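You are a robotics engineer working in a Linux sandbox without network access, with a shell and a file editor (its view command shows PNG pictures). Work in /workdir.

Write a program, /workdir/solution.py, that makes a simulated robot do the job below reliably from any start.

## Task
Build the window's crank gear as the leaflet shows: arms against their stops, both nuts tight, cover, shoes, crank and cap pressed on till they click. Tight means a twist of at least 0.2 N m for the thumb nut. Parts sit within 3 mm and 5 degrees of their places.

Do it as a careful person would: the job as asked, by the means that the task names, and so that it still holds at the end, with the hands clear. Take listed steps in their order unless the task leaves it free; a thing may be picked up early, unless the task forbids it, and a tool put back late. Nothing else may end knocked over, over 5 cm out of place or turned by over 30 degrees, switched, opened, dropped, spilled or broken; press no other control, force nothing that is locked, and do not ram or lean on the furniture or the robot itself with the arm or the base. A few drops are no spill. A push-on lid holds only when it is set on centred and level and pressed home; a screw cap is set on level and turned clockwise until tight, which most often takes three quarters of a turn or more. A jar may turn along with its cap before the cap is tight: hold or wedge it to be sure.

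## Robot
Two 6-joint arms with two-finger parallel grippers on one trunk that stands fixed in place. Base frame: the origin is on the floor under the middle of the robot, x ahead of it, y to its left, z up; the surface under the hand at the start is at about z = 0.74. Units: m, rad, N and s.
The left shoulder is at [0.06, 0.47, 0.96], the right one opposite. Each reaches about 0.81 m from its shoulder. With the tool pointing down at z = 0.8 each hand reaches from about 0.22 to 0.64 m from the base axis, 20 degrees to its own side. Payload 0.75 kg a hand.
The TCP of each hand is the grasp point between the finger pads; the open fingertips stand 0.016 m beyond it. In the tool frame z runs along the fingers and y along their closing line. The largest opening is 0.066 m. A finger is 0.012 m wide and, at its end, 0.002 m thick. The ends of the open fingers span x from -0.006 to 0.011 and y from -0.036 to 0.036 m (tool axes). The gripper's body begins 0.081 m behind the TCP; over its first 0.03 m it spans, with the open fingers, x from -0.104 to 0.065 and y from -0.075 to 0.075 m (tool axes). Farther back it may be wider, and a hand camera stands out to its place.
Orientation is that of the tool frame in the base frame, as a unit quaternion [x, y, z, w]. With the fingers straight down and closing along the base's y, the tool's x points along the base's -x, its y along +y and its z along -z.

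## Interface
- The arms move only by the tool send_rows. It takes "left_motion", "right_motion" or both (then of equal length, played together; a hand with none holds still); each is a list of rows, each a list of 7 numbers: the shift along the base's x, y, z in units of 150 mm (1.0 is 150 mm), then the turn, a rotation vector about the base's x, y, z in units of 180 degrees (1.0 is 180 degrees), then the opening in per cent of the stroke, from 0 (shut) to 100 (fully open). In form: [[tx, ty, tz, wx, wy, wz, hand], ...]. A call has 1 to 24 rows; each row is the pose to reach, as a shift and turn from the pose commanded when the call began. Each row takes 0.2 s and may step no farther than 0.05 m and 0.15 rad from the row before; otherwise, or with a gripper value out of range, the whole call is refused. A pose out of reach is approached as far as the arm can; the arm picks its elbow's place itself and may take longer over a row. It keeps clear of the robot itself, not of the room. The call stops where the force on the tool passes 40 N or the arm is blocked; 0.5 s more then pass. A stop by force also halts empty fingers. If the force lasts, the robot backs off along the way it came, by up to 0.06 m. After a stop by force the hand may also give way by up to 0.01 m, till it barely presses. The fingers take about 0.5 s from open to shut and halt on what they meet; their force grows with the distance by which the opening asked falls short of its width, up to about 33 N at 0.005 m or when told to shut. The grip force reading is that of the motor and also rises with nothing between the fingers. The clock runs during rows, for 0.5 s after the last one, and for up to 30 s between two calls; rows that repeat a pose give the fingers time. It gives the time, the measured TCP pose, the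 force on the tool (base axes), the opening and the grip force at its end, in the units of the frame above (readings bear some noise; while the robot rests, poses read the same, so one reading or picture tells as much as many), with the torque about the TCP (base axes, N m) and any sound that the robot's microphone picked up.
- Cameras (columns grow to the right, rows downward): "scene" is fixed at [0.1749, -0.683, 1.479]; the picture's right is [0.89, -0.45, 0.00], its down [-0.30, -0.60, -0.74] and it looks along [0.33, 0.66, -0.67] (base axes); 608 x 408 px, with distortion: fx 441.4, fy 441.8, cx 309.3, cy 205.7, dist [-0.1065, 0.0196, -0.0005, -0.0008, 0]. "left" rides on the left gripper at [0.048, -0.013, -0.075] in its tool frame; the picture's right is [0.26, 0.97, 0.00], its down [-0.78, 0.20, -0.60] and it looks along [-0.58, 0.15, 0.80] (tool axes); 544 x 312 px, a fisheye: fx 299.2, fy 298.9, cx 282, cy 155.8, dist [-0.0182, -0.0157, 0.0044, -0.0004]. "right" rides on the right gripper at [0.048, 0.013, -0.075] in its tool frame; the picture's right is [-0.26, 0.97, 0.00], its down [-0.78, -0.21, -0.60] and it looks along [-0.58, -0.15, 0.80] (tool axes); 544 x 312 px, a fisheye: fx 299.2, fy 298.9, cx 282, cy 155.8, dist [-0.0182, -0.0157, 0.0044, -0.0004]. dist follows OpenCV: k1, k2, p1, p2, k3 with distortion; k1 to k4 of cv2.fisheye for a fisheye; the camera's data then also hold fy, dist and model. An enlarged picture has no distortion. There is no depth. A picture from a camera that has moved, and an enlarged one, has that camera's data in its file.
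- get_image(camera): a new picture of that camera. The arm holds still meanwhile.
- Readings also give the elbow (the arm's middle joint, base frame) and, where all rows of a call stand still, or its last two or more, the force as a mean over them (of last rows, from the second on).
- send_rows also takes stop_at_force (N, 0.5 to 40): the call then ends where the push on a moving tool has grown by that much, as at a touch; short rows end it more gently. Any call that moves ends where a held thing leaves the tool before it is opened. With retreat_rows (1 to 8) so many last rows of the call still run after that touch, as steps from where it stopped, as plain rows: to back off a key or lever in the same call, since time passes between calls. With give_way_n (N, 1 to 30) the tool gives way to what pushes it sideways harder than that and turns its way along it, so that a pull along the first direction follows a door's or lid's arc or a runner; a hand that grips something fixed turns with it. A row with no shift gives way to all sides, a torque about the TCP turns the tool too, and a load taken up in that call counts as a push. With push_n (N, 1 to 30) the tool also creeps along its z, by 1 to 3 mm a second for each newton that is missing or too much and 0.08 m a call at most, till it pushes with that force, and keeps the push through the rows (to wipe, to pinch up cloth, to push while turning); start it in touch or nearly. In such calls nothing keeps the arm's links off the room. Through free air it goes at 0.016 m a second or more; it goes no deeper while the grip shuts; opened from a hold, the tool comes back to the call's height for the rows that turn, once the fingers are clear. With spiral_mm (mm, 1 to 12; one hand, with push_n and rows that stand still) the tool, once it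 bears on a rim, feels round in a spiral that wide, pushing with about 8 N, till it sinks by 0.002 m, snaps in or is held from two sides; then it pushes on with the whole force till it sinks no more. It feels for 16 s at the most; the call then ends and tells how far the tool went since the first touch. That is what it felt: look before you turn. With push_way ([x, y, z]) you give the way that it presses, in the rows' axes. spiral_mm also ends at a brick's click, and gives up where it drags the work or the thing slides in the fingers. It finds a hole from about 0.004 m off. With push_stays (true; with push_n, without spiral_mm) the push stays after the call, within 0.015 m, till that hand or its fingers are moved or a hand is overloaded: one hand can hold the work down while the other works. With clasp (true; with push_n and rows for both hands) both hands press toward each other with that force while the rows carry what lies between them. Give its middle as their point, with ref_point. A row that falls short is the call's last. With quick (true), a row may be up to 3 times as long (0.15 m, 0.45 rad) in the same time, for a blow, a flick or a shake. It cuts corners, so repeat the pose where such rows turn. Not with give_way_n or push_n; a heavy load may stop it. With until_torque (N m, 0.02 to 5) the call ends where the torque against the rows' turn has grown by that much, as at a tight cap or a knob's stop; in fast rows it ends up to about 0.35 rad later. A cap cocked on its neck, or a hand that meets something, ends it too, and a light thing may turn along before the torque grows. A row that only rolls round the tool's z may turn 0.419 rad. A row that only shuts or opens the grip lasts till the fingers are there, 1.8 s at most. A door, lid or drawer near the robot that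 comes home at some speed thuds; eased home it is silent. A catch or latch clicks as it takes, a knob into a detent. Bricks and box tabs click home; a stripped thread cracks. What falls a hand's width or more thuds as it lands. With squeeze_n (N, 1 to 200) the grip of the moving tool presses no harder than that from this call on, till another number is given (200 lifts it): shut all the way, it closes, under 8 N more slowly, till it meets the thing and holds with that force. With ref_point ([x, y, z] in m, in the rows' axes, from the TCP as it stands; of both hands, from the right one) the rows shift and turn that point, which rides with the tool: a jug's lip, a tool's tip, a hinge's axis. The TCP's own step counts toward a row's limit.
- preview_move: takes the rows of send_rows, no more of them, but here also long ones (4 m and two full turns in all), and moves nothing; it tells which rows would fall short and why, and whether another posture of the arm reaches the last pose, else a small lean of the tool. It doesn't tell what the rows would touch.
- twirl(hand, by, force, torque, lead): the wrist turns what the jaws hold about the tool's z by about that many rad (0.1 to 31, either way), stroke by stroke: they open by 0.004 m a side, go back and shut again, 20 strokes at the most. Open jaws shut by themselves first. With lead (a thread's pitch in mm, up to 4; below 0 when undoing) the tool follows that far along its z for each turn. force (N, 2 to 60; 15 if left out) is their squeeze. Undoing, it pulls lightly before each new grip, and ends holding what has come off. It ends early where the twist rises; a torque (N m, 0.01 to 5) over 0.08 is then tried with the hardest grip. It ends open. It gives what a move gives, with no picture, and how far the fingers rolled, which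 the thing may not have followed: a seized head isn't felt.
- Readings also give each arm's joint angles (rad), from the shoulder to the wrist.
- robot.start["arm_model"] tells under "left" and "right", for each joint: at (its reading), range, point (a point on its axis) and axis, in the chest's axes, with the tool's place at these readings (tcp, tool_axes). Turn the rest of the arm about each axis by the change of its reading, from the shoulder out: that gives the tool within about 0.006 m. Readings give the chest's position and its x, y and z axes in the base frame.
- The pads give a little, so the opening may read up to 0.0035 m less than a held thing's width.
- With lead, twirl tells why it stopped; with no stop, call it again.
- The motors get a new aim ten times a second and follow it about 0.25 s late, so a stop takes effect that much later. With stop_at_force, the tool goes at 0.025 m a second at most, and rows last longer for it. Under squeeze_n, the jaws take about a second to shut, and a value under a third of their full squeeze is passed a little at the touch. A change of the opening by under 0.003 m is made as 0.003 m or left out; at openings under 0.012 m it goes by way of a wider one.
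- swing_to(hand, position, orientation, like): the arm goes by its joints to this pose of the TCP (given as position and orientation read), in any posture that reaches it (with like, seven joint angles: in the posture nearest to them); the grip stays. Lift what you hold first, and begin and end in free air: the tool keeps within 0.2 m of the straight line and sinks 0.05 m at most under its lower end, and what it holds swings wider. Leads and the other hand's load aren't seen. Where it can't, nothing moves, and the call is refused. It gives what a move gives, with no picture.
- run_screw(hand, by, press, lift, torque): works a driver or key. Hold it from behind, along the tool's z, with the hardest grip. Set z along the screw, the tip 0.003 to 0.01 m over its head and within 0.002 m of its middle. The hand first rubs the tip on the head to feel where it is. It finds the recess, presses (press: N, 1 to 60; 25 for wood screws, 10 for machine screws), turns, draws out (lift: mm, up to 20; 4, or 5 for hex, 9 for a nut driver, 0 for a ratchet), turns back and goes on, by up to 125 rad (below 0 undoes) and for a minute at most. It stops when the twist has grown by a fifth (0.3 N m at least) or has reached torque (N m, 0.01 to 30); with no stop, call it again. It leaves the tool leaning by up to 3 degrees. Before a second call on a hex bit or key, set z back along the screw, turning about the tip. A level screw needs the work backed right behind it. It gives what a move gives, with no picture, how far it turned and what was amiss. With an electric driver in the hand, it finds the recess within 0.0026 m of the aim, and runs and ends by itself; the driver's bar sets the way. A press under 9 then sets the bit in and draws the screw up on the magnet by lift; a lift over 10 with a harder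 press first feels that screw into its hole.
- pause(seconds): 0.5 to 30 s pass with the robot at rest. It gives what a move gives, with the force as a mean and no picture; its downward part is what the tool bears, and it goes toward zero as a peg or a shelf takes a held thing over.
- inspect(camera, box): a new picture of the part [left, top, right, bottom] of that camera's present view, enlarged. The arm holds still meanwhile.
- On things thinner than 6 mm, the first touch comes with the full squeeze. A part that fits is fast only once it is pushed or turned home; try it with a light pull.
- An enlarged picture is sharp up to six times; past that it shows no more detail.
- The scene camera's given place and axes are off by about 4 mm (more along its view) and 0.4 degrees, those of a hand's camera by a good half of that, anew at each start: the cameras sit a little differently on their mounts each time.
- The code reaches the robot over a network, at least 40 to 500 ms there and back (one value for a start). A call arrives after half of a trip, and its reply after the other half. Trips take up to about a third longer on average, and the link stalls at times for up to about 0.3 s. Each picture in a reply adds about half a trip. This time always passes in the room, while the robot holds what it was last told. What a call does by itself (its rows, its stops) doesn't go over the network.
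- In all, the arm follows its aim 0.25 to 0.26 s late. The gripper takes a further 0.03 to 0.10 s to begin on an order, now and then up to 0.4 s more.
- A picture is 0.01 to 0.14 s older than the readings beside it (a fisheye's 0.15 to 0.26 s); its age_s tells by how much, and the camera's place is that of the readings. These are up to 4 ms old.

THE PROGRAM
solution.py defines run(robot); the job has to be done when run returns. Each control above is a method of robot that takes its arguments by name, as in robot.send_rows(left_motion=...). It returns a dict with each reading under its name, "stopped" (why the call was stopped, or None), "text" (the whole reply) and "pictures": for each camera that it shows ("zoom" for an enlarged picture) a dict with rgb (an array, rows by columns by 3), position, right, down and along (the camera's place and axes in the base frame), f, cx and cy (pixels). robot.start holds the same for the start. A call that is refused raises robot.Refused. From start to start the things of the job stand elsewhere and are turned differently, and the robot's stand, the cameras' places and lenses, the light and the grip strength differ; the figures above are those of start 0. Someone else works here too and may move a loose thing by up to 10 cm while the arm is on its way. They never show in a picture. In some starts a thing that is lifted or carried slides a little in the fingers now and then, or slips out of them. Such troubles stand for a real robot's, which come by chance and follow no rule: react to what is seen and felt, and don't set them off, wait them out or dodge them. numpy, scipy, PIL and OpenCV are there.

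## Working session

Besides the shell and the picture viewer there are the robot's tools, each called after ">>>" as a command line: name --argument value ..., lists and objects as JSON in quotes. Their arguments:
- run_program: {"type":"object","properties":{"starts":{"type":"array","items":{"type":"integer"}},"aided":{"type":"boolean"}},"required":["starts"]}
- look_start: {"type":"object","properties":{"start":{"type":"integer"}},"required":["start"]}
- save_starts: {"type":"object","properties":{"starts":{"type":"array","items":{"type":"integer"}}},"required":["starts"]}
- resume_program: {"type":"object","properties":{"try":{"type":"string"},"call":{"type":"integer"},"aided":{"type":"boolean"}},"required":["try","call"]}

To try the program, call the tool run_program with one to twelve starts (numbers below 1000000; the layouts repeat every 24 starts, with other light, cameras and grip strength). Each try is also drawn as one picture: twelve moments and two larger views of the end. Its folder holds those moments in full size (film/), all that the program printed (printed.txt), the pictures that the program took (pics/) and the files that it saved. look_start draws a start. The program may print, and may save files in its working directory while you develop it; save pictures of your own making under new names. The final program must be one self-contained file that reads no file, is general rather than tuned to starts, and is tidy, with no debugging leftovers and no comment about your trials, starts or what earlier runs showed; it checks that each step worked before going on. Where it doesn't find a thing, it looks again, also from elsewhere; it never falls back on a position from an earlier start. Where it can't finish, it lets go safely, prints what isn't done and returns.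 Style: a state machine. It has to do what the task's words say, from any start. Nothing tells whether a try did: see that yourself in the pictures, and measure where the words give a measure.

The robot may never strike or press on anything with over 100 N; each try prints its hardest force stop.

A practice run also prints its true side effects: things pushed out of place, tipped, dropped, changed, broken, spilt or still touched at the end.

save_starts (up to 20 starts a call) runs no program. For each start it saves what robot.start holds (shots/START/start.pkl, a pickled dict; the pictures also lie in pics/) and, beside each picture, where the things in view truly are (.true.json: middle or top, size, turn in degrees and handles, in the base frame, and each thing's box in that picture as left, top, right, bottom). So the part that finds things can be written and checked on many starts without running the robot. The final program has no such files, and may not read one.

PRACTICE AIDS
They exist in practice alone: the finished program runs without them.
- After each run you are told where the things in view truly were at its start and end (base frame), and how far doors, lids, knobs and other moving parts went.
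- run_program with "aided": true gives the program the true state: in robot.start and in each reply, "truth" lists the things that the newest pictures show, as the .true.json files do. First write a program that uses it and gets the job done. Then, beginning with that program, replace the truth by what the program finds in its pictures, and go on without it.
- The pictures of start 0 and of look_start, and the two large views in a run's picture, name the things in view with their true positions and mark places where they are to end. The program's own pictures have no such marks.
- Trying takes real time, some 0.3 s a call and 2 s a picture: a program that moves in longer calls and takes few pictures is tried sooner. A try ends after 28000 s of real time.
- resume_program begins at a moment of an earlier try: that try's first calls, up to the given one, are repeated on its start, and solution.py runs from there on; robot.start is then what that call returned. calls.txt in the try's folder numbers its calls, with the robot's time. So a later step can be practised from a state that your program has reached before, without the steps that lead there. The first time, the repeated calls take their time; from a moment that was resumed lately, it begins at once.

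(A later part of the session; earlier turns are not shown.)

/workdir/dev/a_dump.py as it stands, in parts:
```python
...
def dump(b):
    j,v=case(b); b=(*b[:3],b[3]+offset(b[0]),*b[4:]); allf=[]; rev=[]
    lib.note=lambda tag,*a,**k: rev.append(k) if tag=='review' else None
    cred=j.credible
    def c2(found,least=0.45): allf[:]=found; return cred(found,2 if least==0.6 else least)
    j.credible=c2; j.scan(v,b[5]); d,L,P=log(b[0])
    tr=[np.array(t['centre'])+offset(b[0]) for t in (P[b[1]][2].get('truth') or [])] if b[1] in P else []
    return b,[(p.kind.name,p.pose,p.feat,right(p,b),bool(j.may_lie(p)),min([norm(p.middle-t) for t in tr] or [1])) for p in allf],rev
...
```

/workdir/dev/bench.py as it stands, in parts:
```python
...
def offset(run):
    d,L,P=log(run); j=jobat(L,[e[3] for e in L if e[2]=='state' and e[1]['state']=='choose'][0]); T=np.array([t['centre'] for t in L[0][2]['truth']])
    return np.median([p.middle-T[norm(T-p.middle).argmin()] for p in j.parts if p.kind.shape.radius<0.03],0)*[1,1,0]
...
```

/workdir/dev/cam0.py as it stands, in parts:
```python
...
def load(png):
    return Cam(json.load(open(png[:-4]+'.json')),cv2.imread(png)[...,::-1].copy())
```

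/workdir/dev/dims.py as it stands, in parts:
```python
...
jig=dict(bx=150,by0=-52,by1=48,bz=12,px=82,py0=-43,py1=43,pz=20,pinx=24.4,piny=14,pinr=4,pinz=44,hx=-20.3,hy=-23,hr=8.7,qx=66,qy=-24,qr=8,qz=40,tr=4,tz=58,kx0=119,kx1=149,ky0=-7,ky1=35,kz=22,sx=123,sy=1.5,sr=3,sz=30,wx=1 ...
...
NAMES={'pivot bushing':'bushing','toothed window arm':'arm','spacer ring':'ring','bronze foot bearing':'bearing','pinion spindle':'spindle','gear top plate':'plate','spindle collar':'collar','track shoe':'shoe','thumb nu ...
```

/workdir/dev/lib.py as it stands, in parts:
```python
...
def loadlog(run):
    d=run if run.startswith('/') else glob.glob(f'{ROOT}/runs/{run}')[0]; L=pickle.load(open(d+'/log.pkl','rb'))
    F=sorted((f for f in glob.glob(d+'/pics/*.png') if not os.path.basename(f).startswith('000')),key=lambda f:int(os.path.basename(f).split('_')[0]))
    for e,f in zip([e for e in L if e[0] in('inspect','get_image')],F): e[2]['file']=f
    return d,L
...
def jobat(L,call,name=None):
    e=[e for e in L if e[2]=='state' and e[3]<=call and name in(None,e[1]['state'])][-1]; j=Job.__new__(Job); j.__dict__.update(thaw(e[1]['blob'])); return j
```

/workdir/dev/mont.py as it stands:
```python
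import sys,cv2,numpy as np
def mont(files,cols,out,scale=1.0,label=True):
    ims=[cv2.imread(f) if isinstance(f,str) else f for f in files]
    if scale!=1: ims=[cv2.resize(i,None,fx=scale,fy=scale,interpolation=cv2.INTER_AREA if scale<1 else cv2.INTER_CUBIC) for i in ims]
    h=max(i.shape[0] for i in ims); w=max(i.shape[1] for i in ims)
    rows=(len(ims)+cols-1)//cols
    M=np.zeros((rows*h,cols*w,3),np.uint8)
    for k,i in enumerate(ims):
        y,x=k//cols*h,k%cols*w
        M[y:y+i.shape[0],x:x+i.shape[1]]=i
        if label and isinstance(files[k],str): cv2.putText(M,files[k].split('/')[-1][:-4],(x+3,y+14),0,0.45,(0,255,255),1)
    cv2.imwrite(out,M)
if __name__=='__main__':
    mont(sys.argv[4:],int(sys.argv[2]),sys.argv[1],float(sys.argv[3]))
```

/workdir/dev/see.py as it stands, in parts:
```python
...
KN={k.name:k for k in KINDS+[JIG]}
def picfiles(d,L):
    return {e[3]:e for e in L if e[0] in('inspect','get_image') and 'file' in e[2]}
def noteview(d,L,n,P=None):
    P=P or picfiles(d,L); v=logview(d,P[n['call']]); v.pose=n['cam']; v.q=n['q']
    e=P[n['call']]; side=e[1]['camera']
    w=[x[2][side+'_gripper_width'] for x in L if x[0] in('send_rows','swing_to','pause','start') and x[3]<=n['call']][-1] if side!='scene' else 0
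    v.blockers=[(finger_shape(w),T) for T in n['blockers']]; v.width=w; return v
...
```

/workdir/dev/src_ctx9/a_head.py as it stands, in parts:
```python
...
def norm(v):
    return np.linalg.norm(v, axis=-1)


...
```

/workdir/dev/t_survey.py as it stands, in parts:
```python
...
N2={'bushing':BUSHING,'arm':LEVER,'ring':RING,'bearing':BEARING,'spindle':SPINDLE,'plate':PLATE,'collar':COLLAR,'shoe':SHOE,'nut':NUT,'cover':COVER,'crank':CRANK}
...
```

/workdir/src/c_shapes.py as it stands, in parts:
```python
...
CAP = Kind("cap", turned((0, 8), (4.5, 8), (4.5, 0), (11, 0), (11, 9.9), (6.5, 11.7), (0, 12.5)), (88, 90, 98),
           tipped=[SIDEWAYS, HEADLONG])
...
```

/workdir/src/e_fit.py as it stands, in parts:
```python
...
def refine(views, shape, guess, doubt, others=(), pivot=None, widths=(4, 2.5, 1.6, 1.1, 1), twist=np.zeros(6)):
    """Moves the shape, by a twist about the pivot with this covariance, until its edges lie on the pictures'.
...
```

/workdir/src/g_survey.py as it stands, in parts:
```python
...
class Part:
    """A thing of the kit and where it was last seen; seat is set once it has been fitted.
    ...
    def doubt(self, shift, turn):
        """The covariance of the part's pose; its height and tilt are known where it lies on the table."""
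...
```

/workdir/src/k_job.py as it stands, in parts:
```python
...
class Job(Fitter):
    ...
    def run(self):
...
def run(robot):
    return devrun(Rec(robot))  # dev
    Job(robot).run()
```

```bash
cd /workdir; cat src/f_arm.py; cat dev/a_dump.py; ls -la /tmp/dump.pkl
```

```text
# ---------------------------------------------------------------- the arms

UPPER_ARM, FOREARM, HAND = np.array([0.05955, 0, 0.3]), 0.3, 0.2
LOWEST = np.array([-1.5, -1.2, 0.38, -1.9, 0.3, -2.9])
HIGHEST = np.array([1.5, 1.21, 2.55, 1.9, 2.12, 2.9])
OVERRUN = np.array([0.05, 0.02, 0.05, 0.05, 0.05, 0.05])
DOWN = np.diag([-1.0, 1, -1])
STROKE = 0.066
TOE = np.array([6, 0, 15]) * MM         # where the line through the pads' contacts leaves the fingertips
SAG = np.array([0, -27, -10, 0, -6, 0]) * 1e-3          # rad by which a joint rests off its aim at full reach
SLACK = np.array([5, 13.5, 7.5, 3, 3, 3]) * 1e-3        # rad by which a moving joint trails its aim
STIFFNESS = np.array([43, 265, 227, 10, 37, 10])        # N m per rad
CRUISE = TABLE + 0.115
BODY_FRONT, BODY_TOP = 0.187, 0.94


def chain(q):
    """The tool's frame as seen from the shoulder, with the joints' axes and a point on each."""
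    upper = rot_z(q[0]) @ rot_y(q[1])
    fore = upper @ rot_y(q[2])
    rolled = fore @ rot_z(q[3])
    tool = rolled @ rot_y(q[4]) @ rot_z(q[5])
    elbow = upper @ UPPER_ARM
    wrist = elbow + FOREARM * fore[:, 2]
    axes = np.array([UP, upper[:, 1], upper[:, 1], fore[:, 2], rolled[:, 1], tool[:, 2]])
    return frame(wrist + HAND * tool[:, 2], tool), axes, np.array([0 * UP, 0 * UP, elbow, wrist, wrist, wrist])


def jacobian(q, point=None):
    tool, axes, points = chain(q)
    return np.r_[np.cross(axes, (tool[:3, 3] if point is None else point) - points).T, axes.T]


def unchain(T):
    """The joint angles for tool frames seen from the shoulder; the arm is stretched where they are too far."""
    x, y, z = np.moveaxis(T[..., :3, 3] - HAND * T[..., :3, 2], -1, 0)
    upper, crook = norm(UPPER_ARM), np.arctan2(UPPER_ARM[0], UPPER_ARM[2])
    bend = np.arccos(np.clip((x * x + y * y + z * z - upper ** 2 - FOREARM ** 2) / (2 * upper * FOREARM), -1, 1))
    waist = np.arctan2(y, x)
    pitch = np.arctan2(np.hypot(x, y), z) - np.arctan2(FOREARM * np.sin(bend), upper + FOREARM * np.cos(bend)) + bend
    M = Rotation.from_euler("ZY", np.stack([waist, pitch], -1).reshape(-1, 2)).as_matrix()
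    M = np.swapaxes(M, 1, 2).reshape(T[..., :3, :3].shape) @ T[..., :3, :3]
    return np.stack([waist, pitch - bend - crook, bend + crook, np.arctan2(M[..., 1, 2], M[..., 0, 2]),
                     np.arccos(np.clip(M[..., 2, 2], -1, 1)), np.arctan2(M[..., 2, 1], -M[..., 2, 0])], -1)


def weight_on(q):
    """The arm's own weight on each joint, as a share of that at full reach."""
    tool, axes, points = chain(q)
    arms = [(1.0, 0.6 * points[2], 2), (0.75, (points[2] + points[3]) / 2, 3), (0.85, points[3] + 0.07 * tool[:3, 2], 5)]
    torque = sum(mass * (np.cross(place - points, -UP) * axes).sum(1) * (np.arange(6) < n) for mass, place, n in arms)
    return torque / [1, 1.04, 0.4, 0.06, 0.06, 1]


def usable(q, beyond=0):
    return ((q >= LOWEST - 2.5 * beyond) & (q <= HIGHEST + beyond)).all(-1)


def heading_of(tool):
    return np.arctan2(-tool[0, 1], tool[1, 1])


def near_body(points):
    return ((points[..., 0] < BODY_FRONT) & (points[..., 2] < BODY_TOP)).any(-1)


def attitude(heading, lean):
    """Tool axes that close level and across the heading, with the fingers leaning along it."""
    return rot_z(heading) @ rot_y(-lean) @ DOWN


class Setback(Exception):
    """A step did not go as planned."""


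class Arm:
    """One arm with its readings, its aim, and what the pictures have shown of its errors."""

    # joint offsets, bending under the arm's weight, the shoulder's place and the camera's place on the hand
    ERRORS = np.r_[0.015, 0.018, 0.018, 0.05, 0.04, 0.05, 0.008, 0.008, 0.008,
                   [0.006] * 3, [0.007] * 3, [0.003] * 3, [0.004] * 3]
    DRIFT = np.r_[[0.0006] * 3, [0.0016] * 3, [0] * 3, [0.0003] * 3, [0] * 9]

    def __init__(self, robot, side):
        self.robot, self.side, self.outward = robot, side, 1 if side == "left" else -1
        self.signs = np.array([-1, 1, 1, -1, 1, -1]) if side == "left" else np.ones(6)
        start = robot.start
        self.shoulder = frame(np.round(np.add(start["chest position"], start["arm_model"][side]["point"][1]), 3))
        self.errors, self.doubt = np.zeros(len(self.ERRORS)), spreads(*self.ERRORS)
        self.aim, self.plan, self.lead, self.bias = None, None, np.zeros(6), np.zeros(6)
        self.opening, self.clicks = STROKE, 0
        self.camera, self.load, self.girth = camera_points(self.outward), np.empty((0, 3)), -np.inf
        self.read(start)
        self.mount = inverse(self.shoulder @ chain(self.q)[0]) @ View(start["pictures"][side]).pose

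    def call(self, control, **arguments):
        """Uses one of the robot's controls, and listens for a click meanwhile."""
        try:
            reply = getattr(self.robot, control)(**arguments)
        except self.robot.Refused as refusal:
            raise Setback(f"the {self.side} arm refuses: {refusal}") from refusal
        self.clicks += any(line.startswith("heard") and ("snap" in line or "click" in line)
                           for line in reply.get("text", "").splitlines())
        return reply

    def read(self, reply):
        """Takes the joint angles from a reply, made finer by the tool's place."""
        def own(name):
            return np.array(reply[f"{self.side}_{name}"], float)

        q = np.delete(own("joint angles"), 2) * self.signs
        rest = own("position") - (self.shoulder @ chain(q)[0])[:3, 3]
        J = jacobian(q)[:3]
        self.q = q + J.T @ np.linalg.solve(J @ J.T + 0.01 * np.eye(3), rest)
        self.width, self.force, self.torque = own("gripper_width"), own("contact_force"), own("wrist_torque")

    def bends(self, q, errors):
        bends = errors[:6].copy()
        bends[[1, 2, 4]] += errors[6:9] * weight_on(q)[[1, 2, 4]]
        return bends

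    def tool(self, q=None, errors=None):
        """Where the tool truly is at these joint readings."""
        q, errors = self.q if q is None else q, self.errors if errors is None else errors
        return nudged(self.shoulder, errors[9:15]) @ chain(q + self.bends(q, errors))[0]

    def eye(self, errors=None):
        """The hand camera's frame in the tool's."""
        return nudged(self.mount, (self.errors if errors is None else errors)[15:])

    def joints(self, tool):
        """The joint readings at which the tool truly has this pose (or these poses)."""
        q = unchain(inverse(nudged(self.shoulder, self.errors[9:15])) @ tool)
        return q - (self.bends(q - self.errors[:6], self.errors) if q.ndim == 1 else self.errors[:6])

    def sight(self, view, shape, pose=None, others=()):
        """Learns the arm's errors from where a known shape shows: at a pose in the room, or else on the hand."""
        def seen(errors):
            anchor = self.tool(view.q) if pose is None else self.tool(view.q, errors)
            return gap(view.pose @ inverse(anchor @ self.eye(errors)) @ frame(pivot), frame(pivot))

        view.pose = self.tool(view.q) @ self.eye()
        pivot = view.pose[:3, 3]
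        J = np.array([seen(self.errors + 1e-6 * e) for e in np.eye(len(self.errors))]).T / 1e-6
        doubt = self.doubt if pose is None else self.doubt + spreads(*self.DRIFT)
        prior = J @ doubt @ J.T + (spreads(*[4e-4] * 6) if pose is None else spreads(*[1e-5] * 6))
        fit = locate([view], shape, self.tool(view.q) if pose is None else pose, prior, others, pivot)
        if fit.score > 0.55 and fit.count > 25:
            gain = doubt @ J.T @ np.linalg.inv(prior)
            self.errors = self.errors + gain @ fit.twist
            self.doubt = doubt + gain @ (fit.doubt - prior) @ gain.T
            view.pose = self.tool(view.q) @ self.eye()
            return fit
        return None

    def picture(self):
        view = View(self.call("get_image", camera=self.side)["pictures"][self.side])
        self.q = view.q = unchain(inverse(self.shoulder) @ view.pose @ inverse(self.mount))
        view.pose = self.tool() @ self.eye()
        view.blockers = [(finger_shape(self.width), inverse(self.eye()))]
        return view

    def wake(self):
        """Gives the arm an aim that is known."""
        aim = self.q + SAG * weight_on(self.q)
        tool = self.shoulder @ chain(aim)[0]
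        self.aim, self.plan, self.lead, self.bias = aim, self.q, np.zeros(6), np.zeros(6)
        self.read(self.call("swing_to", hand=self.side, position=tool[:3, 3].tolist(),
                            orientation=Rotation.from_matrix(tool[:3, :3]).as_quat().tolist(),
                            like=np.insert(aim * self.signs, 2, 0).tolist()))

    def send(self, aims, opening=None):
        """Sets the fingers and then plays joint aims as rows. False where a stop ended them early."""
        if opening not in (None, self.opening):
            self.opening, aims = float(opening), [self.aim, *aims]
        for first in range(0, len(aims), 24):
            before, batch = chain(self.aim)[0], aims[first:first + 24]
            rows = [[*(gap(chain(aim)[0], before) / np.repeat([0.15, np.pi], 3)).tolist(), 100 * (self.opening / STROKE)]
                    for aim in batch]
            reply = self.call("send_rows", **{f"{self.side}_motion": rows})
            self.read(reply)
            self.aim = np.array(batch[-1])
            stopped = reply["stopped"] or "out of reach" in reply["text"]
            if stopped:
                self.wake()
            if self.width < self.girth:
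                raise Setback(f"what the {self.side} hand held has slipped out")
            if stopped:
                return False
        return True

    def follow(self, path, opening=None, stride=0.044, push=np.zeros(6)):
        """Goes through joint readings; each joint's aim leads by its sag, by its friction and by a wrench to exert."""
        aims = [self.aim, self.aim]
        for q in path:
            self.lead, self.plan = np.clip(self.lead + 10 * (q - self.plan), -SLACK, SLACK), q
            aims.append(q + SAG * weight_on(q) + self.lead + self.bias)
        if push.any():
            aims[-1] = aims[-1] + jacobian(self.plan, carry(chain(self.plan)[0], TOE)).T @ push / STIFFNESS
        if not self.send(paced(aims, stride), opening):
            return False
        if np.abs(self.q - self.plan).max() > 0.25:
            self.wake()
            return False
        return True

    def grip(self, opening):
        return self.send([self.aim], opening)

    def line(self, start, goal):
        """Joint readings along the straight way between two poses of the tool, as far as it can be gone."""
        twist = gap(goal, start)
        count = 1 + int(max(norm(twist[:3]) / 0.003, norm(twist[3:]) / 0.03))
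        path = (self.joints(nudged(start, twist * k / count)) for k in range(1, count + 1))
        return list(itertools.takewhile(lambda q: usable(q, OVERRUN), path))

    def glide(self, goal, **options):
        return self.follow(self.line(self.tool(self.plan), goal), **options)

    def extent(self, q):
        """Points on the hand and its load."""
        return carry(self.tool(q), np.vstack([hand_points(STROKE), self.camera, self.load]))

    def lowest(self, q):
        return self.extent(q)[:, 2].min()

    def travel(self, goal, opening=None, ground=None):
        """Goes straight up, over the ground's heights or else over everything, and straight down to these joint readings."""
        path = np.linspace(self.plan, goal, 2 + int(np.abs(goal - self.plan).max() / 0.04))
        tools = np.array([self.tool(q) for q in path])
        lifts = np.array([((ground(X) if ground else CRUISE) - X[:, 2]).max() for X in map(self.extent, path)])
        fixed = [0, -1] if ground else slice(None)
        lifts[fixed] = np.maximum(lifts[fixed], 0)
        along = np.r_[0, np.cumsum(norm(np.diff(tools[:, :2, 3], axis=0)))]
        heights = (tools[:, 2, 3] + lifts - np.abs(along[:, None] - along)).max(1)
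        heights = np.minimum(np.maximum.accumulate(heights), np.maximum.accumulate(heights[::-1])[::-1])
        above = [raised(tool, height - tool[2, 3]) for tool, height in zip(tools, heights)]
        up, on = self.line(tools[0], above[0]), [*map(self.joints, above), *self.line(tools[-1], above[-1])[::-1], goal]
        legs = [(up, None), (on, opening)] if len(up) > 1 and opening not in (None, self.opening) else [(up + on, opening)]
        self.bias = np.zeros(6)
        for way, width in legs:
            if not self.follow(np.clip(way, LOWEST - 0.1, HIGHEST + OVERRUN), width, 0.03 if ground else 0.044):
                raise Setback(f"the {self.side} arm was stopped on its way")

    def park(self):
        self.travel(np.array([1.4 * self.outward, -0.3, 1.95, 0, 1.3, 0]))

    def funnel(self, goal):
        """The way down to a pose, by height, on which every joint keeps turning one way and so lands evenly."""
        end = self.joints(goal)
        rates = (self.joints(raised(goal, 0.005)) - end) / 0.005
        rates += np.array([0, 0.5, -1, 0, 0.5, 0]) * max(0, rates[2] + 1.5)
        least = np.array([0.25, 0, 0, 0.7, 0.7, 0.7])
        choices = np.where(np.abs(rates) < least, least * list(itertools.product((1, -1), repeat=6)), rates)
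        rates = choices[norm((choices - rates) @ jacobian(end).T * [1, 1, 0.3, 0.03, 0.03, 0.03]).argmin()]
        return lambda height: end + rates * height

    def land(self, goal, top=0.012):
        """Comes down the funnel to a pose, making up on the way for what the joints fall short."""
        way = self.funnel(goal)
        self.glide(self.tool(way(top + 0.004)), stride=0.012)
        for height, gain in ((0.6 * top, 0.6), (0.25 * top, 0.4), (0, 0)):
            self.follow(np.linspace(self.plan, way(height), 6)[1:], stride=0.004)
            self.bias += gain * np.clip(self.plan - self.q, -0.012, 0.012)
        return gap(self.tool(), goal)

    def ease(self):
        """Stops pushing, wherever the arm has got to."""
        self.plan, self.lead, self.bias = self.q, np.zeros(6), np.zeros(6)
        self.follow([self.q])

    def press(self, tool, forces):
        """Pushes straight down under a pose of the tool, with one force after another, until something clicks."""
        aside, self.bias = np.zeros(3), np.zeros(6)
        for force in forces:
            if self.clicks:
                break
            miss = gap(tool, self.tool())[:3]
            aside = np.clip(aside + 0.5 * miss * [1, 1, 0], -0.004, 0.004)
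            self.plan = self.joints(frame(aside - miss * UP) @ tool)
            went = self.follow([self.plan], stride=0.003, push=np.r_[-force * UP, 0, 0, 0])
            note("press", want=force, off=gap(self.tool(), tool), force=self.force, clicks=self.clicks)  # dev
            if not went or norm(gap(tool, self.tool())[:3] * [1, 1, 0.5]) > 0.006:
                break
        self.ease()


def paced(aims, stride):
    """Rows along the joint aims that start and end gently and are at most a stride long."""
    corners = np.array(aims)
    dense = np.vstack([np.linspace(a, b, 2 + int(np.abs(b - a).max() / 0.1))[:-1] for a, b in zip(corners, corners[1:])]
                      + [corners[-1]])
    tools = [chain(q)[0] for q in dense]
    steps = np.array([gap(b, a) for a, b in zip(tools, tools[1:])])
    cost = np.max([norm(steps[:, :3]) / stride, norm(steps[:, 3:]) / min(0.14, 12 * stride),
                   np.abs(np.diff(dense, axis=0)).max(1) / 0.2], 0)
    along = np.r_[0, np.cumsum(cost + 1e-9)]
    speeds = np.r_[0.5, np.ones(int(np.ceil(max(0, along[-1] - 1.3)))), 0.6, 0.2]
    marks = np.r_[np.cumsum(speeds) / speeds.sum(), 1] * along[-1]
    return np.stack([np.interp(marks, along, dense[:, j]) for j in range(6)], 1)
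from bench import *
import lib
def dump(b):
    j,v=case(b); b=(*b[:3],b[3]+offset(b[0]),*b[4:]); allf=[]; rev=[]
    lib.note=lambda tag,*a,**k: rev.append(k) if tag=='review' else None
    cred=j.credible
    def c2(found,least=0.45): allf[:]=found; return cred(found,2 if least==0.6 else least)
    j.credible=c2; j.scan(v,b[5]); d,L,P=log(b[0])
    tr=[np.array(t['centre'])+offset(b[0]) for t in (P[b[1]][2].get('truth') or [])] if b[1] in P else []
    return b,[(p.kind.name,p.pose,p.feat,right(p,b),bool(j.may_lie(p)),min([norm(p.middle-t) for t in tr] or [1])) for p in allf],rev
if __name__=='__main__':
    with mp.Pool(2) as p: R=p.map(dump,cases(),chunksize=2)
    pickle.dump(R,open('/tmp/dump.pkl','wb'))ls: cannot access '/tmp/dump.pkl': No such file or directory
```

```bash
cd /workdir/dev; cat t_route.py; cat t_mc.py; cat bench.py; cat drops.py; cat mk.py
```

```text
from t_survey import *
for k in map(int,sys.argv[1:]):
    c=cell(k); j=Job(Stub(k)); j.jig,j.parts,j.board=c.jig,c.parts,c.board; t0=time.time(); s=''
    for _ in range(60):
        if all(x.done for x in j.seats): break
        try: j.pick()
        except Setback as e: s+=f' <{e}>'; j.seat.done=True; continue
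        m,p=j.move,j.chosen; j.busy=m.arm; s+=f" {p.kind.name[-4:]}:{m.arm.side[0]}{m.price:.0f}"+('' if m.rest is None else '!' if j.shunned else '>')
        if m.rest is None: j.settle(); j.seat.done=True; p.pose=raised(m.goal,-j.seat.drop)
        else: p.pose=m.rest
    print(k,c.jig.pose[:2,3].round(2),f'{time.time()-t0:.0f}s',s,flush=True)
"""t_mc.py N zone kind.. : share of random dropped poses that have a route"""
from t_survey import *
import multiprocessing as mp
cv2.setNumThreads(1)
KN={k.name:k for k in KINDS}
def trial(a):
    seed,kn,ri,zone=a; rng=np.random.default_rng(seed); k=int(rng.integers(0,11)); c=cell(k); j=Job(Stub(k)); j.jig,j.parts,j.board=c.jig,c.parts,c.board; kind=KN[kn]
    for s in j.seats:
        ps=[p for p in j.parts if p.kind is s.kind and not p.seat]
        if s.kind is kind: j.seat=s; break
        if ps: p=ps[0]; p.pose=j.jig.pose@s.pose; p.seat=s; s.part=p
        s.done=True
    j.parts=[p for p in j.parts if p.kind is not kind]; t=j.terrain()
    lo,hi={'front':([-.25,-.23],[.25,-.05]),'side':([-.26,-.05],[.26,.05]),'back':([-.25,.05],[.25,.11]),'top':([-.14,-.045],[.14,.045])}[zone]
    for _ in range(3000):
        x,y=rng.uniform(lo,hi); pose=j.jig.pose@frame([x,y,0],rot_z(rng.uniform(0,WHOLE)))@kind.rests[ri]; p=Part(kind,pose)
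        if zone=='top':
            f=t.floor[t.cells(p.points)]
            if f.max()-f.min()<0.002: p.pose=raised(pose,f.max()-TABLE); break
        elif t.clearance(p.points)>-0.0006: break
    else: return a,None,0,''
    j.parts.append(p); s=''; t0=time.time(); tot=0
    for _ in range(6):
        try: j.pick()
        except Setback: return a,False,time.time()-t0,s+f' k{k} ({x*1e3:.0f},{y*1e3:.0f}) hold{j.holds(grasps_of(kind),p.pose,p).prices.min():.0f}'
        m=j.move; s+=f" {j.chosen.kind.name[-4:]}:{m.arm.side[0]}{m.price:.0f}({np.degrees(lean_of(m.start@m.grasp.pose)):.0f},{np.degrees(lean_of(m.goal@m.grasp.pose)):.0f})"
        if m.rest is None: return a,True,time.time()-t0,s
        j.chosen.pose=m.rest
    return a,False,time.time()-t0,s+' LOOP'
if __name__=='__main__':
    n=int(sys.argv[1]); A=[(i,k.name,ri,z) for z in sys.argv[2].split(',') for k in KINDS if any(x in k.name for x in sys.argv[3:]) for ri in range(len(k.rests)) for i in range(n)]
    with mp.Pool(2) as p: R=p.map(trial,A,chunksize=1)
    for key,g in itertools.groupby(R,lambda r:r[0][1:]):
        g=[r for r in g if r[1] is not None]; print(key,f'{sum(r[1] for r in g)}/{len(g)} {np.mean([r[2] for r in g] or [0]):.0f}s', '|'.join(r[3] for r in g if not r[1])[:150],' OK:',[r[3] for r in g if r[1]][:1])
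"""bench.py [filter..] : reruns scan on the benchmark views"""
from see import *
import multiprocessing as mp
cv2.setNumThreads(1)
@functools.lru_cache(2)
def log(run): d,L=loadlog(run); return d,L,picfiles(d,L)
def case(b):
    run,call,kn,c,tilt,place=b
    if call==602 and run.endswith('34'):
        d,L,P=log(run); j=jobat(L,10**6); j.parts.remove([p for p in j.parts if p.kind is SPINDLE][0]); arm=j.arms[1]
        v=loadview(f'{d}/pics/643_right.png'); arm.q=v.q=unchain(inverse(arm.shoulder)@v.pose@inverse(arm.mount)); v.pose=arm.tool()@arm.eye(); v.blockers=[(finger_shape(STROKE),inverse(arm.eye()))]
    else:
        d,L,P=log(run); e=[e for e in L if e[0]=='note' and e[2]=='scan' and e[3]==call][0]; j=jobat(L,call-1); v=noteview(d,L,e[1],P)
    j.phantoms=[]; j.lost=getattr(j,'lost',None); return j,v
@functools.cache
def offset(run):
    d,L,P=log(run); j=jobat(L,[e[3] for e in L if e[2]=='state' and e[1]['state']=='choose'][0]); T=np.array([t['centre'] for t in L[0][2]['truth']])
    return np.median([p.middle-T[norm(T-p.middle).argmin()] for p in j.parts if p.kind.shape.radius<0.03],0)*[1,1,0]
def tilt_of(p): return np.degrees(np.arccos(p.pose[2,2].clip(-1,1)))
def right(p,b):
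    k=KN[b[2]]; t=tilt_of(p); dt=min(abs(t-b[4]),abs(180-t-b[4]) if k not in (LEVER,SPINDLE,CRANK) else 999)
    return p.kind is k and norm(p.middle-b[3])<(0.009 if k.shape.radius<0.03 else 0.016) and dt<20
def one(b):
    j,v=case(b); b=(*b[:3],b[3]+offset(b[0]),*b[4:]); t=time.time(); n=len(j.parts); F=j.scan(v,b[5]); t=time.time()-t
    r=[i for i,p in enumerate(F) if right(p,b)]
    return b,r[0] if r else -1,[(round(float(p.merit),2),p.kind.name[-3:],round(tilt_of(p)),round(norm(p.middle-b[3])*1e3)) for p in F],t,n-len(j.parts)
def cases():
    B=pickle.load(open('bench.pkl','rb'))+[('024_start34',602,'spindle',np.array([0.389,-0.004,0.751]),99,np.array([0.426,0.015,0.75]))]
    return [b for b in B if not(b[2]=='toothed arm' and b[4]>100) and not (b[2]=='spindle' and b[4]==0)]
if __name__=='__main__':
    B=[b for b in cases() if not sys.argv[1:] or any(a==f'{b[0][9:]}:{b[1]}' or a==b[2][-4:] for a in sys.argv[1:])]
    with mp.Pool(2) as p: R=p.map(one,B,chunksize=2)
    for b,r,F,t,gone in R:
        if r!=0 or gone or len(B)<15: print(f'{b[0][9:]}:{b[1]} {b[2][-6:]} t{b[4]} rank {r} {t:.0f}s gone{gone}',' '.join(f'{m}{k}/t{t}/{d}' for m,k,t,d in F))
    print('first',sum(r[1]==0 for r in R),'listed',sum(r[1]>=0 for r in R),'of',len(R),'time',round(np.mean([r[3] for r in R]),1))
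    print('true',sorted(r[2][r[1]][0] for r in R if r[1]>=0))

_follow, _take, DROP = Arm.follow, Handler.take, dict(armed=False, seen=set(), rng=None)
def _take2(self, part, move):
    _take(self, part, move)
    if DROP['rng'] is None: DROP['rng'] = np.random.default_rng(int(abs(self.jig.pose[0, 3]) * 1e7))
    DROP['armed'] = id(self.seat) not in DROP['seen'] and DROP['rng'].random() < 0.4
    DROP['seen'].add(id(self.seat))
def _follow2(self, path, opening=None, stride=0.044, push=np.zeros(6)):
    if DROP['armed'] and len(self.load) and stride == 0.03:
        DROP['armed'] = False
        _follow(self, path[:DROP['rng'].integers(1, len(path) + 1)], None, stride)
        note('DROP', at=self.tool()[:3, 3] - [0.5, 0, TABLE]); self.grip(min(STROKE, self.width + 0.012)); self.grip(0)
    return _follow(self, path, opening, stride, push)
Arm.follow, Handler.take = _follow2, _take2
import sys,glob
"""mk.py [final | resume RUN CALL STATE | extra files]"""
src=''.join(open(f).read() for f in sorted(glob.glob('/workdir/src/*.py'))); a=sys.argv[1:]
if a[:1]==['final']: src=''.join(l for l in src.splitlines(True) if not l.rstrip().endswith('# dev'))
else:
    src+=open('/workdir/dev/rec.py').read()
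    if a[:1]==['resume']: src+=f'RESUME=({a[1]!r},{a[2]},{a[3]!r})\n'; a=a[4:]
    for f in a: src+=open(f).read()
open('/workdir/solution.py','w').write(src); compile(src,'solution.py','exec'); print(len(src.splitlines()),'lines')
```

```bash
cd /workdir/dev; cat rec.py; cat ed.py; sleep 120; ls -la /tmp/dump.pkl
```

```text
import pickle, time, traceback, os, io
LOG = []
def strip(r):
    r = dict(r)
    if r.get('pictures'): r['pictures'] = {k: {a: b for a, b in p.items() if a != 'rgb'} for k, p in r['pictures'].items()}
    return r
class Rec:
    n = 0; pics = 0; clock = 0; truth = None
    def __init__(s, robot): s.robot = robot; s.start = robot.start; s.Refused = robot.Refused; LOG.append(('start', {}, strip(robot.start), 0))
    def __getattr__(s, n):
        f = getattr(s.robot, n)
        def g(**kw):
            r = f(**kw); Rec.n += 1; LOG.append((n, kw, strip(r), Rec.n)); Rec.clock = r.get('clock', Rec.clock)
            if n not in ('get_image','inspect') and (r.get('stopped') or extra(r)): note('event', text=str(extra(r))[:110])
            return r
        return g
_vi = View.__init__
def _vinit(s, p): _vi(s, p); s.call = Rec.n
View.__init__ = _vinit
def fmt(v):
    if isinstance(v, np.ndarray): return '[' + ' '.join(f'{x:.1f}' for x in v.ravel() * (1e3 if np.abs(v).max(initial=0) < .5 else 1)) + ']'
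    if isinstance(v, float): return f'{v*1e3:.1f}m' if abs(v) < .1 else f'{v:.2f}'
    return str(v)
def note(tag, view=None, items=(), **kw):
    line = f'{Rec.n} {Rec.clock:.0f}s {tag} ' + ' '.join(f'{k}={fmt(v)}' for k, v in kw.items() if v is not None)
    with open('notes.txt', 'a') as f: f.write(line + '\n')
    if view is not None: kw.update(call=view.call, cam=view.pose.copy(), q=getattr(view, 'q', None), items=[(k.name, p.copy()) for k, p in items], blockers=[T for _, T in view.blockers])
    LOG.append(('note', kw, tag, Rec.n))
def save(): pickle.dump(LOG, open('log.pkl', 'wb'))
def extra(r): return [l for l in r['text'].splitlines() if not l.startswith(('left_','right_','clock','chest','left joints','right joints','stops so far','truth'))] or None
def all_grasps(): return [g for k in KINDS for g in grasps_of(k)] + [g for k in (SHOE, CRANK, CAP) for g in presses_of(k)] + [g for k in (LEVER, CRANK) for g in nudges_of(k)]
class Freezer(pickle.Pickler):
    def persistent_id(s, o):
        if isinstance(o, Kind): return ('kind', o.name)
        if isinstance(o, Rec): return ('robot', 0)
        if isinstance(o, Grasp): return ('grasp', (o.kind.name, o.pose.tolist(), o.width, o.opening))
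        if isinstance(o, type) and globals().get(o.__name__) is o and o.__module__ == Part.__module__: return ('class', o.__name__)
def thaw(blob, robot=None):
    class U(pickle.Unpickler):
        def persistent_load(s, k):
            t, v = k
            if t == 'grasp': return min((g for g in all_grasps() if g.kind.name == v[0]), key=lambda g: np.abs(g.pose - v[1]).sum() + abs(g.width - v[2]) + abs(g.opening - v[3]))
            return robot if t == 'robot' else globals()[v] if t == 'class' else next(k for k in KINDS + [JIG] if k.name == v)
    return U(io.BytesIO(blob)).load()
def checkpoint(job, state):
    b = io.BytesIO(); Freezer(b).dump({k: v for k, v in job.__dict__.items() if k != 'begin'})
    LOG.append(('note', dict(state=state.__name__, blob=b.getvalue()), 'state', Rec.n))
    with open('notes.txt', 'a') as f: f.write(f'{Rec.n} @{state.__name__}\n')
    if state.__name__ == 'pick': save()
RESUME = None
def devrun(robot):
    try:
        if RESUME:
            run, call, name = RESUME; L = pickle.load(open(f'/workdir/runs/{run}/log.pkl', 'rb')); d = [e[1] for e in L if e[2] == 'state' and e[3] == call and e[1]['state'] == name][0]
            first = dict(L[0][2]); first['pictures'] = {k: dict(p, rgb=np.zeros((408, 608, 3) if k == 'scene' else (312, 544, 3), np.uint8)) for k, p in first['pictures'].items()}
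            robot.start = first; Rec.n = call
            job = Job(robot); job.__dict__.update(thaw(d['blob'], robot)); job.begin = getattr(job, name)
        else: job = Job(robot)
        globals()['JOB'] = job
        job.run()
    except Exception: note('EXC', t=traceback.format_exc()); print(traceback.format_exc()[-500:])
    finally: save()
def sub(f,a,b,n=1):
    f='/workdir/src/'+f if '/' not in f else f
    s=open(f).read(); assert s.count(a)>=1,(f,a[:60]); assert n==0 or s.count(a)==1,('many',f,a[:60]); open(f,'w').write(s.replace(a,b))
-rw-r--r-- 1 agent agent 887890 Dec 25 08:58 /tmp/dump.pkl
```

```bash
cd /workdir/dev; cat > a_tmp.py <<'E'
import pickle,numpy as np
R=pickle.load(open('/tmp/dump.pkl','rb'))
def merit(k,pose,f,w):
    m,s,p,mis,sh,c=f
    return w[0]*m+w[1]*s+w[2]*p-min(1,w[3]*mis**2+0.6*max(0,0.7-sh))
def ev(w,verbose=False):
    first=listed=0; tr=[];ph=[]
    for b,F,rev in R:
        F=[(merit(k,pose,f,w),r,k,f,d,pose) for k,pose,f,r,ok,d in F if ok]
        F.sort(key=lambda x:-x[0])
        rk=[i for i,x in enumerate(F) if x[1]]
        if rk: tr.append(F[rk[0]][0]); listed+=1; first+=rk[0]==0
        p=[x for x in F if not x[1] and np.linalg.norm(x[5][:3,3]-b[3])>0.03]
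        if p: ph.append(p[0][0])
        if verbose and (not rk or rk[0]): print(b[0][9:],b[1],b[2][-6:],b[4],'rank',rk[:1],'|',[(x[2][-3:],round(float(x[0]),2),np.round(x[3],2).tolist(),round(np.linalg.norm(x[5][:3,3]-b[3])*1e3)) for x in ([F[0]] if F else [])+([F[rk[0]]] if rk else [])])
    return first,listed,np.percentile(tr,[5,25,50]).round(2),np.percentile(ph,[50,75,95]).round(2)
for w in [(0.3,0.7,0,0.03),(0.3,0.5,0.2,0.03),(0.3,0.35,0.35,0.03),(0.3,0.2,0.5,0.03),(0.3,0,0.7,0.03),(0.1,0.5,0.4,0.03),(0.3,0.35,0.35,0.015),(0.3,0.35,0.35,0.05)]: print(w,ev(w))
ev((0.3,0.35,0.35,0.03),True)
rev=[(round(float(k['score']),2),round(float(k['poorest']),2),k['kind'][-4:],round(float(np.linalg.norm(k['twist'][:3]))*1e3,1)) for b,F,r in R for k in r]
print(len(rev),sorted(rev)[:30])
E
python a_tmp.py | cut -c1-230
```

```text
(0.3, 0.7, 0, 0.03) (47, 54, array([0.55, 0.63, 0.72]), array([0.51, 0.59, 0.66]))
(0.3, 0.5, 0.2, 0.03) (49, 54, array([0.54, 0.62, 0.71]), array([0.46, 0.53, 0.63]))
(0.3, 0.35, 0.35, 0.03) (49, 54, array([0.52, 0.61, 0.7 ]), array([0.45, 0.5 , 0.62]))
(0.3, 0.2, 0.5, 0.03) (49, 54, array([0.51, 0.6 , 0.69]), array([0.43, 0.49, 0.61]))
(0.3, 0, 0.7, 0.03) (49, 54, array([0.5 , 0.59, 0.67]), array([0.41, 0.49, 0.6 ]))
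(0.1, 0.5, 0.4, 0.03) (49, 54, array([0.6 , 0.66, 0.72]), array([0.53, 0.61, 0.68]))
(0.3, 0.35, 0.35, 0.015) (49, 54, array([0.53, 0.61, 0.7 ]), array([0.46, 0.52, 0.63]))
(0.3, 0.35, 0.35, 0.05) (49, 54, array([0.52, 0.6 , 0.69]), array([0.43, 0.49, 0.61]))
0 67 earing 90 rank [1] | [('lar', 0.83, [0.88, 0.84, 0.81, 0.68, 1.0, 123.0], 29), ('ing', 0.58, [0.59, 0.66, 0.54, 0.77, 1.0, 158.0], 7)]
0 75 earing 90 rank [2] | [('lar', 0.84, [0.88, 0.85, 0.83, 0.52, 1.0, 122.0], 30), ('ing', 0.6, [0.6, 0.68, 0.56, 0.44, 1.0, 133.0], 7)]
26 141 ushing 180 rank [3] | [('ing', 0.57, [0.46, 0.68, 0.6, 0.44, 0.69, 94.0], 18), ('ing', 0.52, [0.25, 0.68, 0.61, 0.44, 0.7, 97.0], 14)]
32 70 earing 90 rank [1] | [('ing', 0.71, [0.7, 0.72, 0.7, 0.22, 1.0, 249.0], 30), ('ing', 0.7, [0.77, 0.7, 0.63, 0.2, 1.0, 132.0], 5)]
34 67 ed arm 0 rank [1] | [('arm', 0.63, [0.45, 0.77, 0.71, 0.91, 1.0, 500.0], 125), ('arm', 0.55, [0.31, 0.7, 0.66, 0.76, 1.0, 500.0], 47)]
102 [(0.03, 0.02, 'llar', 8.0), (0.05, 0.01, 'llar', 10.6), (0.25, 0.22, 'ring', 6.5), (0.3, 0.25, 'ring', 7.5), (0.33, 0.25, 'ring', 10.5), (0.36, 0.29, ' nut', 3.6), (0.43, 0.4, 'ring', 10.6), (0.59, 0.55, ' arm', 1.2), (0.62, 0
```

```bash
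cd /workdir/dev; cat see.py | head -40; cat t_survey.py; grep -n "def " lib.py
```

```text
"""see.py RUN call[:tag] ...  -> /tmp/m.png ; options s=scale w=width h=height raw=1 c=cols"""
from lib import *
KN={k.name:k for k in KINDS+[JIG]}
def picfiles(d,L):
    return {e[3]:e for e in L if e[0] in('inspect','get_image') and 'file' in e[2]}
def noteview(d,L,n,P=None):
    P=P or picfiles(d,L); v=logview(d,P[n['call']]); v.pose=n['cam']; v.q=n['q']
    e=P[n['call']]; side=e[1]['camera']
    w=[x[2][side+'_gripper_width'] for x in L if x[0] in('send_rows','swing_to','pause','start') and x[3]<=n['call']][-1] if side!='scene' else 0
    v.blockers=[(finger_shape(w),T) for T in n['blockers']]; v.width=w; return v
if __name__=='__main__':
    o=dict(a.split('=') for a in sys.argv[2:] if '=' in a); d,L=loadlog(sys.argv[1]); P=picfiles(d,L); ims=[]
    s=float(o.get('s',3)); w=int(o.get('w',400)); h=int(o.get('h',330)); c=int(o.get('c',3))
    for a in [a for a in sys.argv[2:] if '=' not in a]:
        call,_,tag=a.partition(':'); N=[e for e in L if e[0]=='note' and e[1].get('call')==int(call) and e[2].startswith(tag)]
        n=N[0][1]; v=noteview(d,L,n,P); items=[(KN[k].shape,T) for k,T in n['items']]
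        mid=carry(items[0][1],items[0][0].middle if 'o' not in o else np.zeros(3)) if items else None
        for it in ([[],items] if o.get('raw')=='2' else [[]] if o.get('raw') else [items]):
            im=draw(v,it,s,(mid,w,h) if w else None); cv2.putText(im,f'{call} {N[0][2]}',(3,14),0,.5,(0,255,255),1); ims.append(im)
    while len(ims)%c: ims.append(ims[0]*0)
    cv2.imwrite('/tmp/m.png',np.vstack([np.hstack(ims[i:i+c]) for i in range(0,len(ims),c)]))
from lib import *
from dims import NAMES
N2={'bushing':BUSHING,'arm':LEVER,'ring':RING,'bearing':BEARING,'spindle':SPINDLE,'plate':PLATE,'collar':COLLAR,'shoe':SHOE,'nut':NUT,'cover':COVER,'crank':CRANK}
def truth(k):
    return [(N2[NAMES[t['name']]],t) for t in json.load(open(f'/workdir/shots/{k}/pics/000_scene.true.json'))['things'] if t['name'] in NAMES]
def tiles(k):
    d,L=loadlog(f'010_start{k}'); return [logview(d,e) for e in L if e[0]=='inspect' and e[1]['camera']=='scene']
class Stub:
    def __init__(s,k): s.start=pickle.load(open(f'/workdir/shots/{k}/start.pkl','rb'))
    def get_image(s,camera):
        p=dict(s.e[2]['pictures'][camera]); p['rgb']=cv2.imread(s.e[2]['file'])[...,::-1]; return dict(pictures={camera:p})
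def cell(k):
    c=Cell(Stub(k)); J,P=pickle.load(open(f'/tmp/sv{k}.pkl','rb')); c.jig=Part(JIG,J); c.robot.get_image=lambda camera:c.robot.start; c.find_board(); del c.robot.get_image; KN={q.name:q for q in KINDS}; c.parts=[Part(KN[n],p,m) for n,p,m in P]; return c
if __name__=='__main__':
  for k in map(int,sys.argv[1:]):
    t0=time.time(); plan=Plan(tiles(k),BENCH); T=truth(k); c=Cell(Stub(k)); c.find_jig(plan); leads=c.find_parts(plan); s=str([(q.name,[round(float(min(norm(l[:2]-t["centre"][:2]) for l in leads)),2) for r,t in T if r is q]) for q in c.missing()])
    for p in c.parts:
        d=min([norm(p.middle[:2]-t['centre'][:2]) for q,t in T if q is p.kind]+[9]); s+=f' {p.kind.name[-5:]}:{p.merit:.2f}'+('' if d<.02 else f'X{(p.middle-c.jig.pose[:3,3])[:2].round(2)}')
    print(k,len(c.parts),f'{time.time()-t0:.0f}s',s); pickle.dump((c.jig.pose,[(p.kind.name,p.pose,p.merit) for p in c.parts]),open(f'/tmp/sv{k}.pkl','wb'))
3:def source(skip=()): return ''.join(open(f).read() for f in sorted(glob.glob(ROOT+'/src/*.py')) if os.path.basename(f)[0] not in skip)
6:def loadview(png):
8:def draw(view,items,scale=2,crop=None,gamma=0.8):
18:def loadlog(run):
23:def logview(d,e):
25:def note(*a,**k): pass
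26:def checkpoint(*a): pass
27:def thaw(blob):
28:    g=dict(globals()); s=open(ROOT+'/dev/rec.py').read(); exec(s[s.index('def all_grasps'):s.index('def checkpoint')],g); g['io']=__import__('io'); return g['thaw'](blob)
29:def jobat(L,call,name=None):
```

```bash
cd /workdir/dev; cat > a_tmp.py <<'E'
from see import *
from bench import offset
from t_survey import N2,NAMES
import multiprocessing as mp, glob
cv2.setNumThreads(1)
def one(run):
    d,L=loadlog(run); P=picfiles(d,L); out=[]; off=offset(run)
    for e in L:
        if e[0]=='note' and e[2]=='spot':
            n=e[1]; v=noteview(d,L,n,P); kind=KN[n['items'][0][0]]; p=Part(kind,n['items'][0][1])
            if kind is CAP: continue
            j=jobat(L,e[3]-1); others=[j.jig.body]+[q.body for q in j.parts if not (q.kind is kind and norm(q.middle-p.middle)<0.02)]
            fit=refine([v],kind.shape,p.pose,p.doubt(0.002,0.02),others,widths=(1.1,1))
            T=[np.array(t['centre'])+off for t in (P[n['call']][2].get('truth') or []) if N2.get(NAMES.get(t['name'])) is kind]
            dist=min([norm((p.middle-t)[:2]) for t in T] or [1])
            out.append((run[-7:],e[3],kind.name,round(float(n['score']),2),round(float(fit.score),2),round(float(fit.poorest),2),round(float(n['misfit']),1),round(dist*1e3),round(float(p.pose[2,2]),1)))
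    return out
if __name__=='__main__':
    runs=[os.path.basename(r) for r in sorted(glob.glob('/workdir/runs/024_*')) if os.path.isdir(r)]
    with mp.Pool(2) as p: R=sum(p.map(one,runs),[])
    pickle.dump(R,open('/tmp/spots.pkl','wb'))
    T=[r for r in R if r[7]<(8 if KN[r[2]].shape.radius<.03 else 20)]; F=[r for r in R if r not in T]
    print(len(T),'true; lowest',sorted(T,key=lambda r:r[4]+r[5])[:14])
    print(len(F),'false; highest',sorted(F,key=lambda r:-r[4]-r[5])[:14])
E
timeout 500 python a_tmp.py | sed 's/), (/\n/g' | cut -c1-150
```

```text
239 true; lowest [('start34', 503, 'spacer ring', 0.42, 0.42, 0.41, 0.6, 6, 1.0
'start25', 258, 'toothed arm', 0.5, 0.5, 0.46, 0.8, 1, 1.0
'start32', 70, 'bearing', 0.51, 0.52, 0.45, 0.1, 4, -0.4
'_start0', 59, 'bearing', 0.54, 0.53, 0.45, 0.2, 1, 1.0
'start32', 118, 'bearing', 0.52, 0.54, 0.48, 0.4, 7, -0.4
'_start0', 57, 'bearing', 0.55, 0.55, 0.48, 0.2, 1, 1.0
'start26', 103, 'bushing', 0.57, 0.57, 0.5, 0.1, 1, 1.0
'start32', 140, 'bearing', 0.61, 0.61, 0.49, 0.9, 2, -1.0
'start32', 102, 'bearing', 0.59, 0.59, 0.55, 0.6, 2, 0.8
'start25', 222, 'toothed arm', 0.59, 0.59, 0.56, 0.4, 2, 1.0
'start32', 104, 'bearing', 0.63, 0.64, 0.53, 0.8, 1, -1.0
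'start25', 31, 'bearing', 0.62, 0.61, 0.57, 0.5, 2, 1.0
'_start5', 137, 'toothed arm', 0.61, 0.61, 0.58, 0.4, 2, 1.0
'start32', 126, 'spacer ring', 0.63, 0.63, 0.57, 0.2, 3, 0.9)]
72 false; highest [('start30', 381, 'spacer ring', 0.96, 0.96, 0.95, 2.8, 9, 0.8
'start30', 373, 'spacer ring', 0.94, 0.95, 0.95, 2.7, 8, 0.8
'start25', 406, 'spacer ring', 0.72, 0.69, 0.66, 1.1, 312, 0.6
'start25', 446, 'spacer ring', 0.8, 0.79, 0.47, 0.7, 325, -0.0
'start25', 448, 'spacer ring', 0.79, 0.78, 0.47, 0.6, 325, 0.0
'start32', 56, 'bearing', 0.63, 0.63, 0.53, 0.8, 20, 0.1
'start32', 128, 'bearing', 0.61, 0.61, 0.52, 0.9, 17, -0.2
'start25', 385, 'spacer ring', 0.78, 0.78, 0.32, 0.4, 239, 0.4
'start52', 838, 'collar', 0.73, 0.74, 0.36, 2.1, 444, 0.7
'start32', 58, 'bearing', 0.59, 0.59, 0.49, 1.1, 25, 0.1
'start32', 78, 'bearing', 0.6, 0.6, 0.48, 0.9, 22, 0.1
'start32', 108, 'bearing', 0.58, 0.58, 0.49, 0.8, 21, -0.2
'start32', 80, 'bearing', 0.6, 0.6, 0.46, 0.9, 27, 0.1
'start35', 975, 'cover', 0.63, 0.62, 0.44, 1.4, 132, 1.0)]
```

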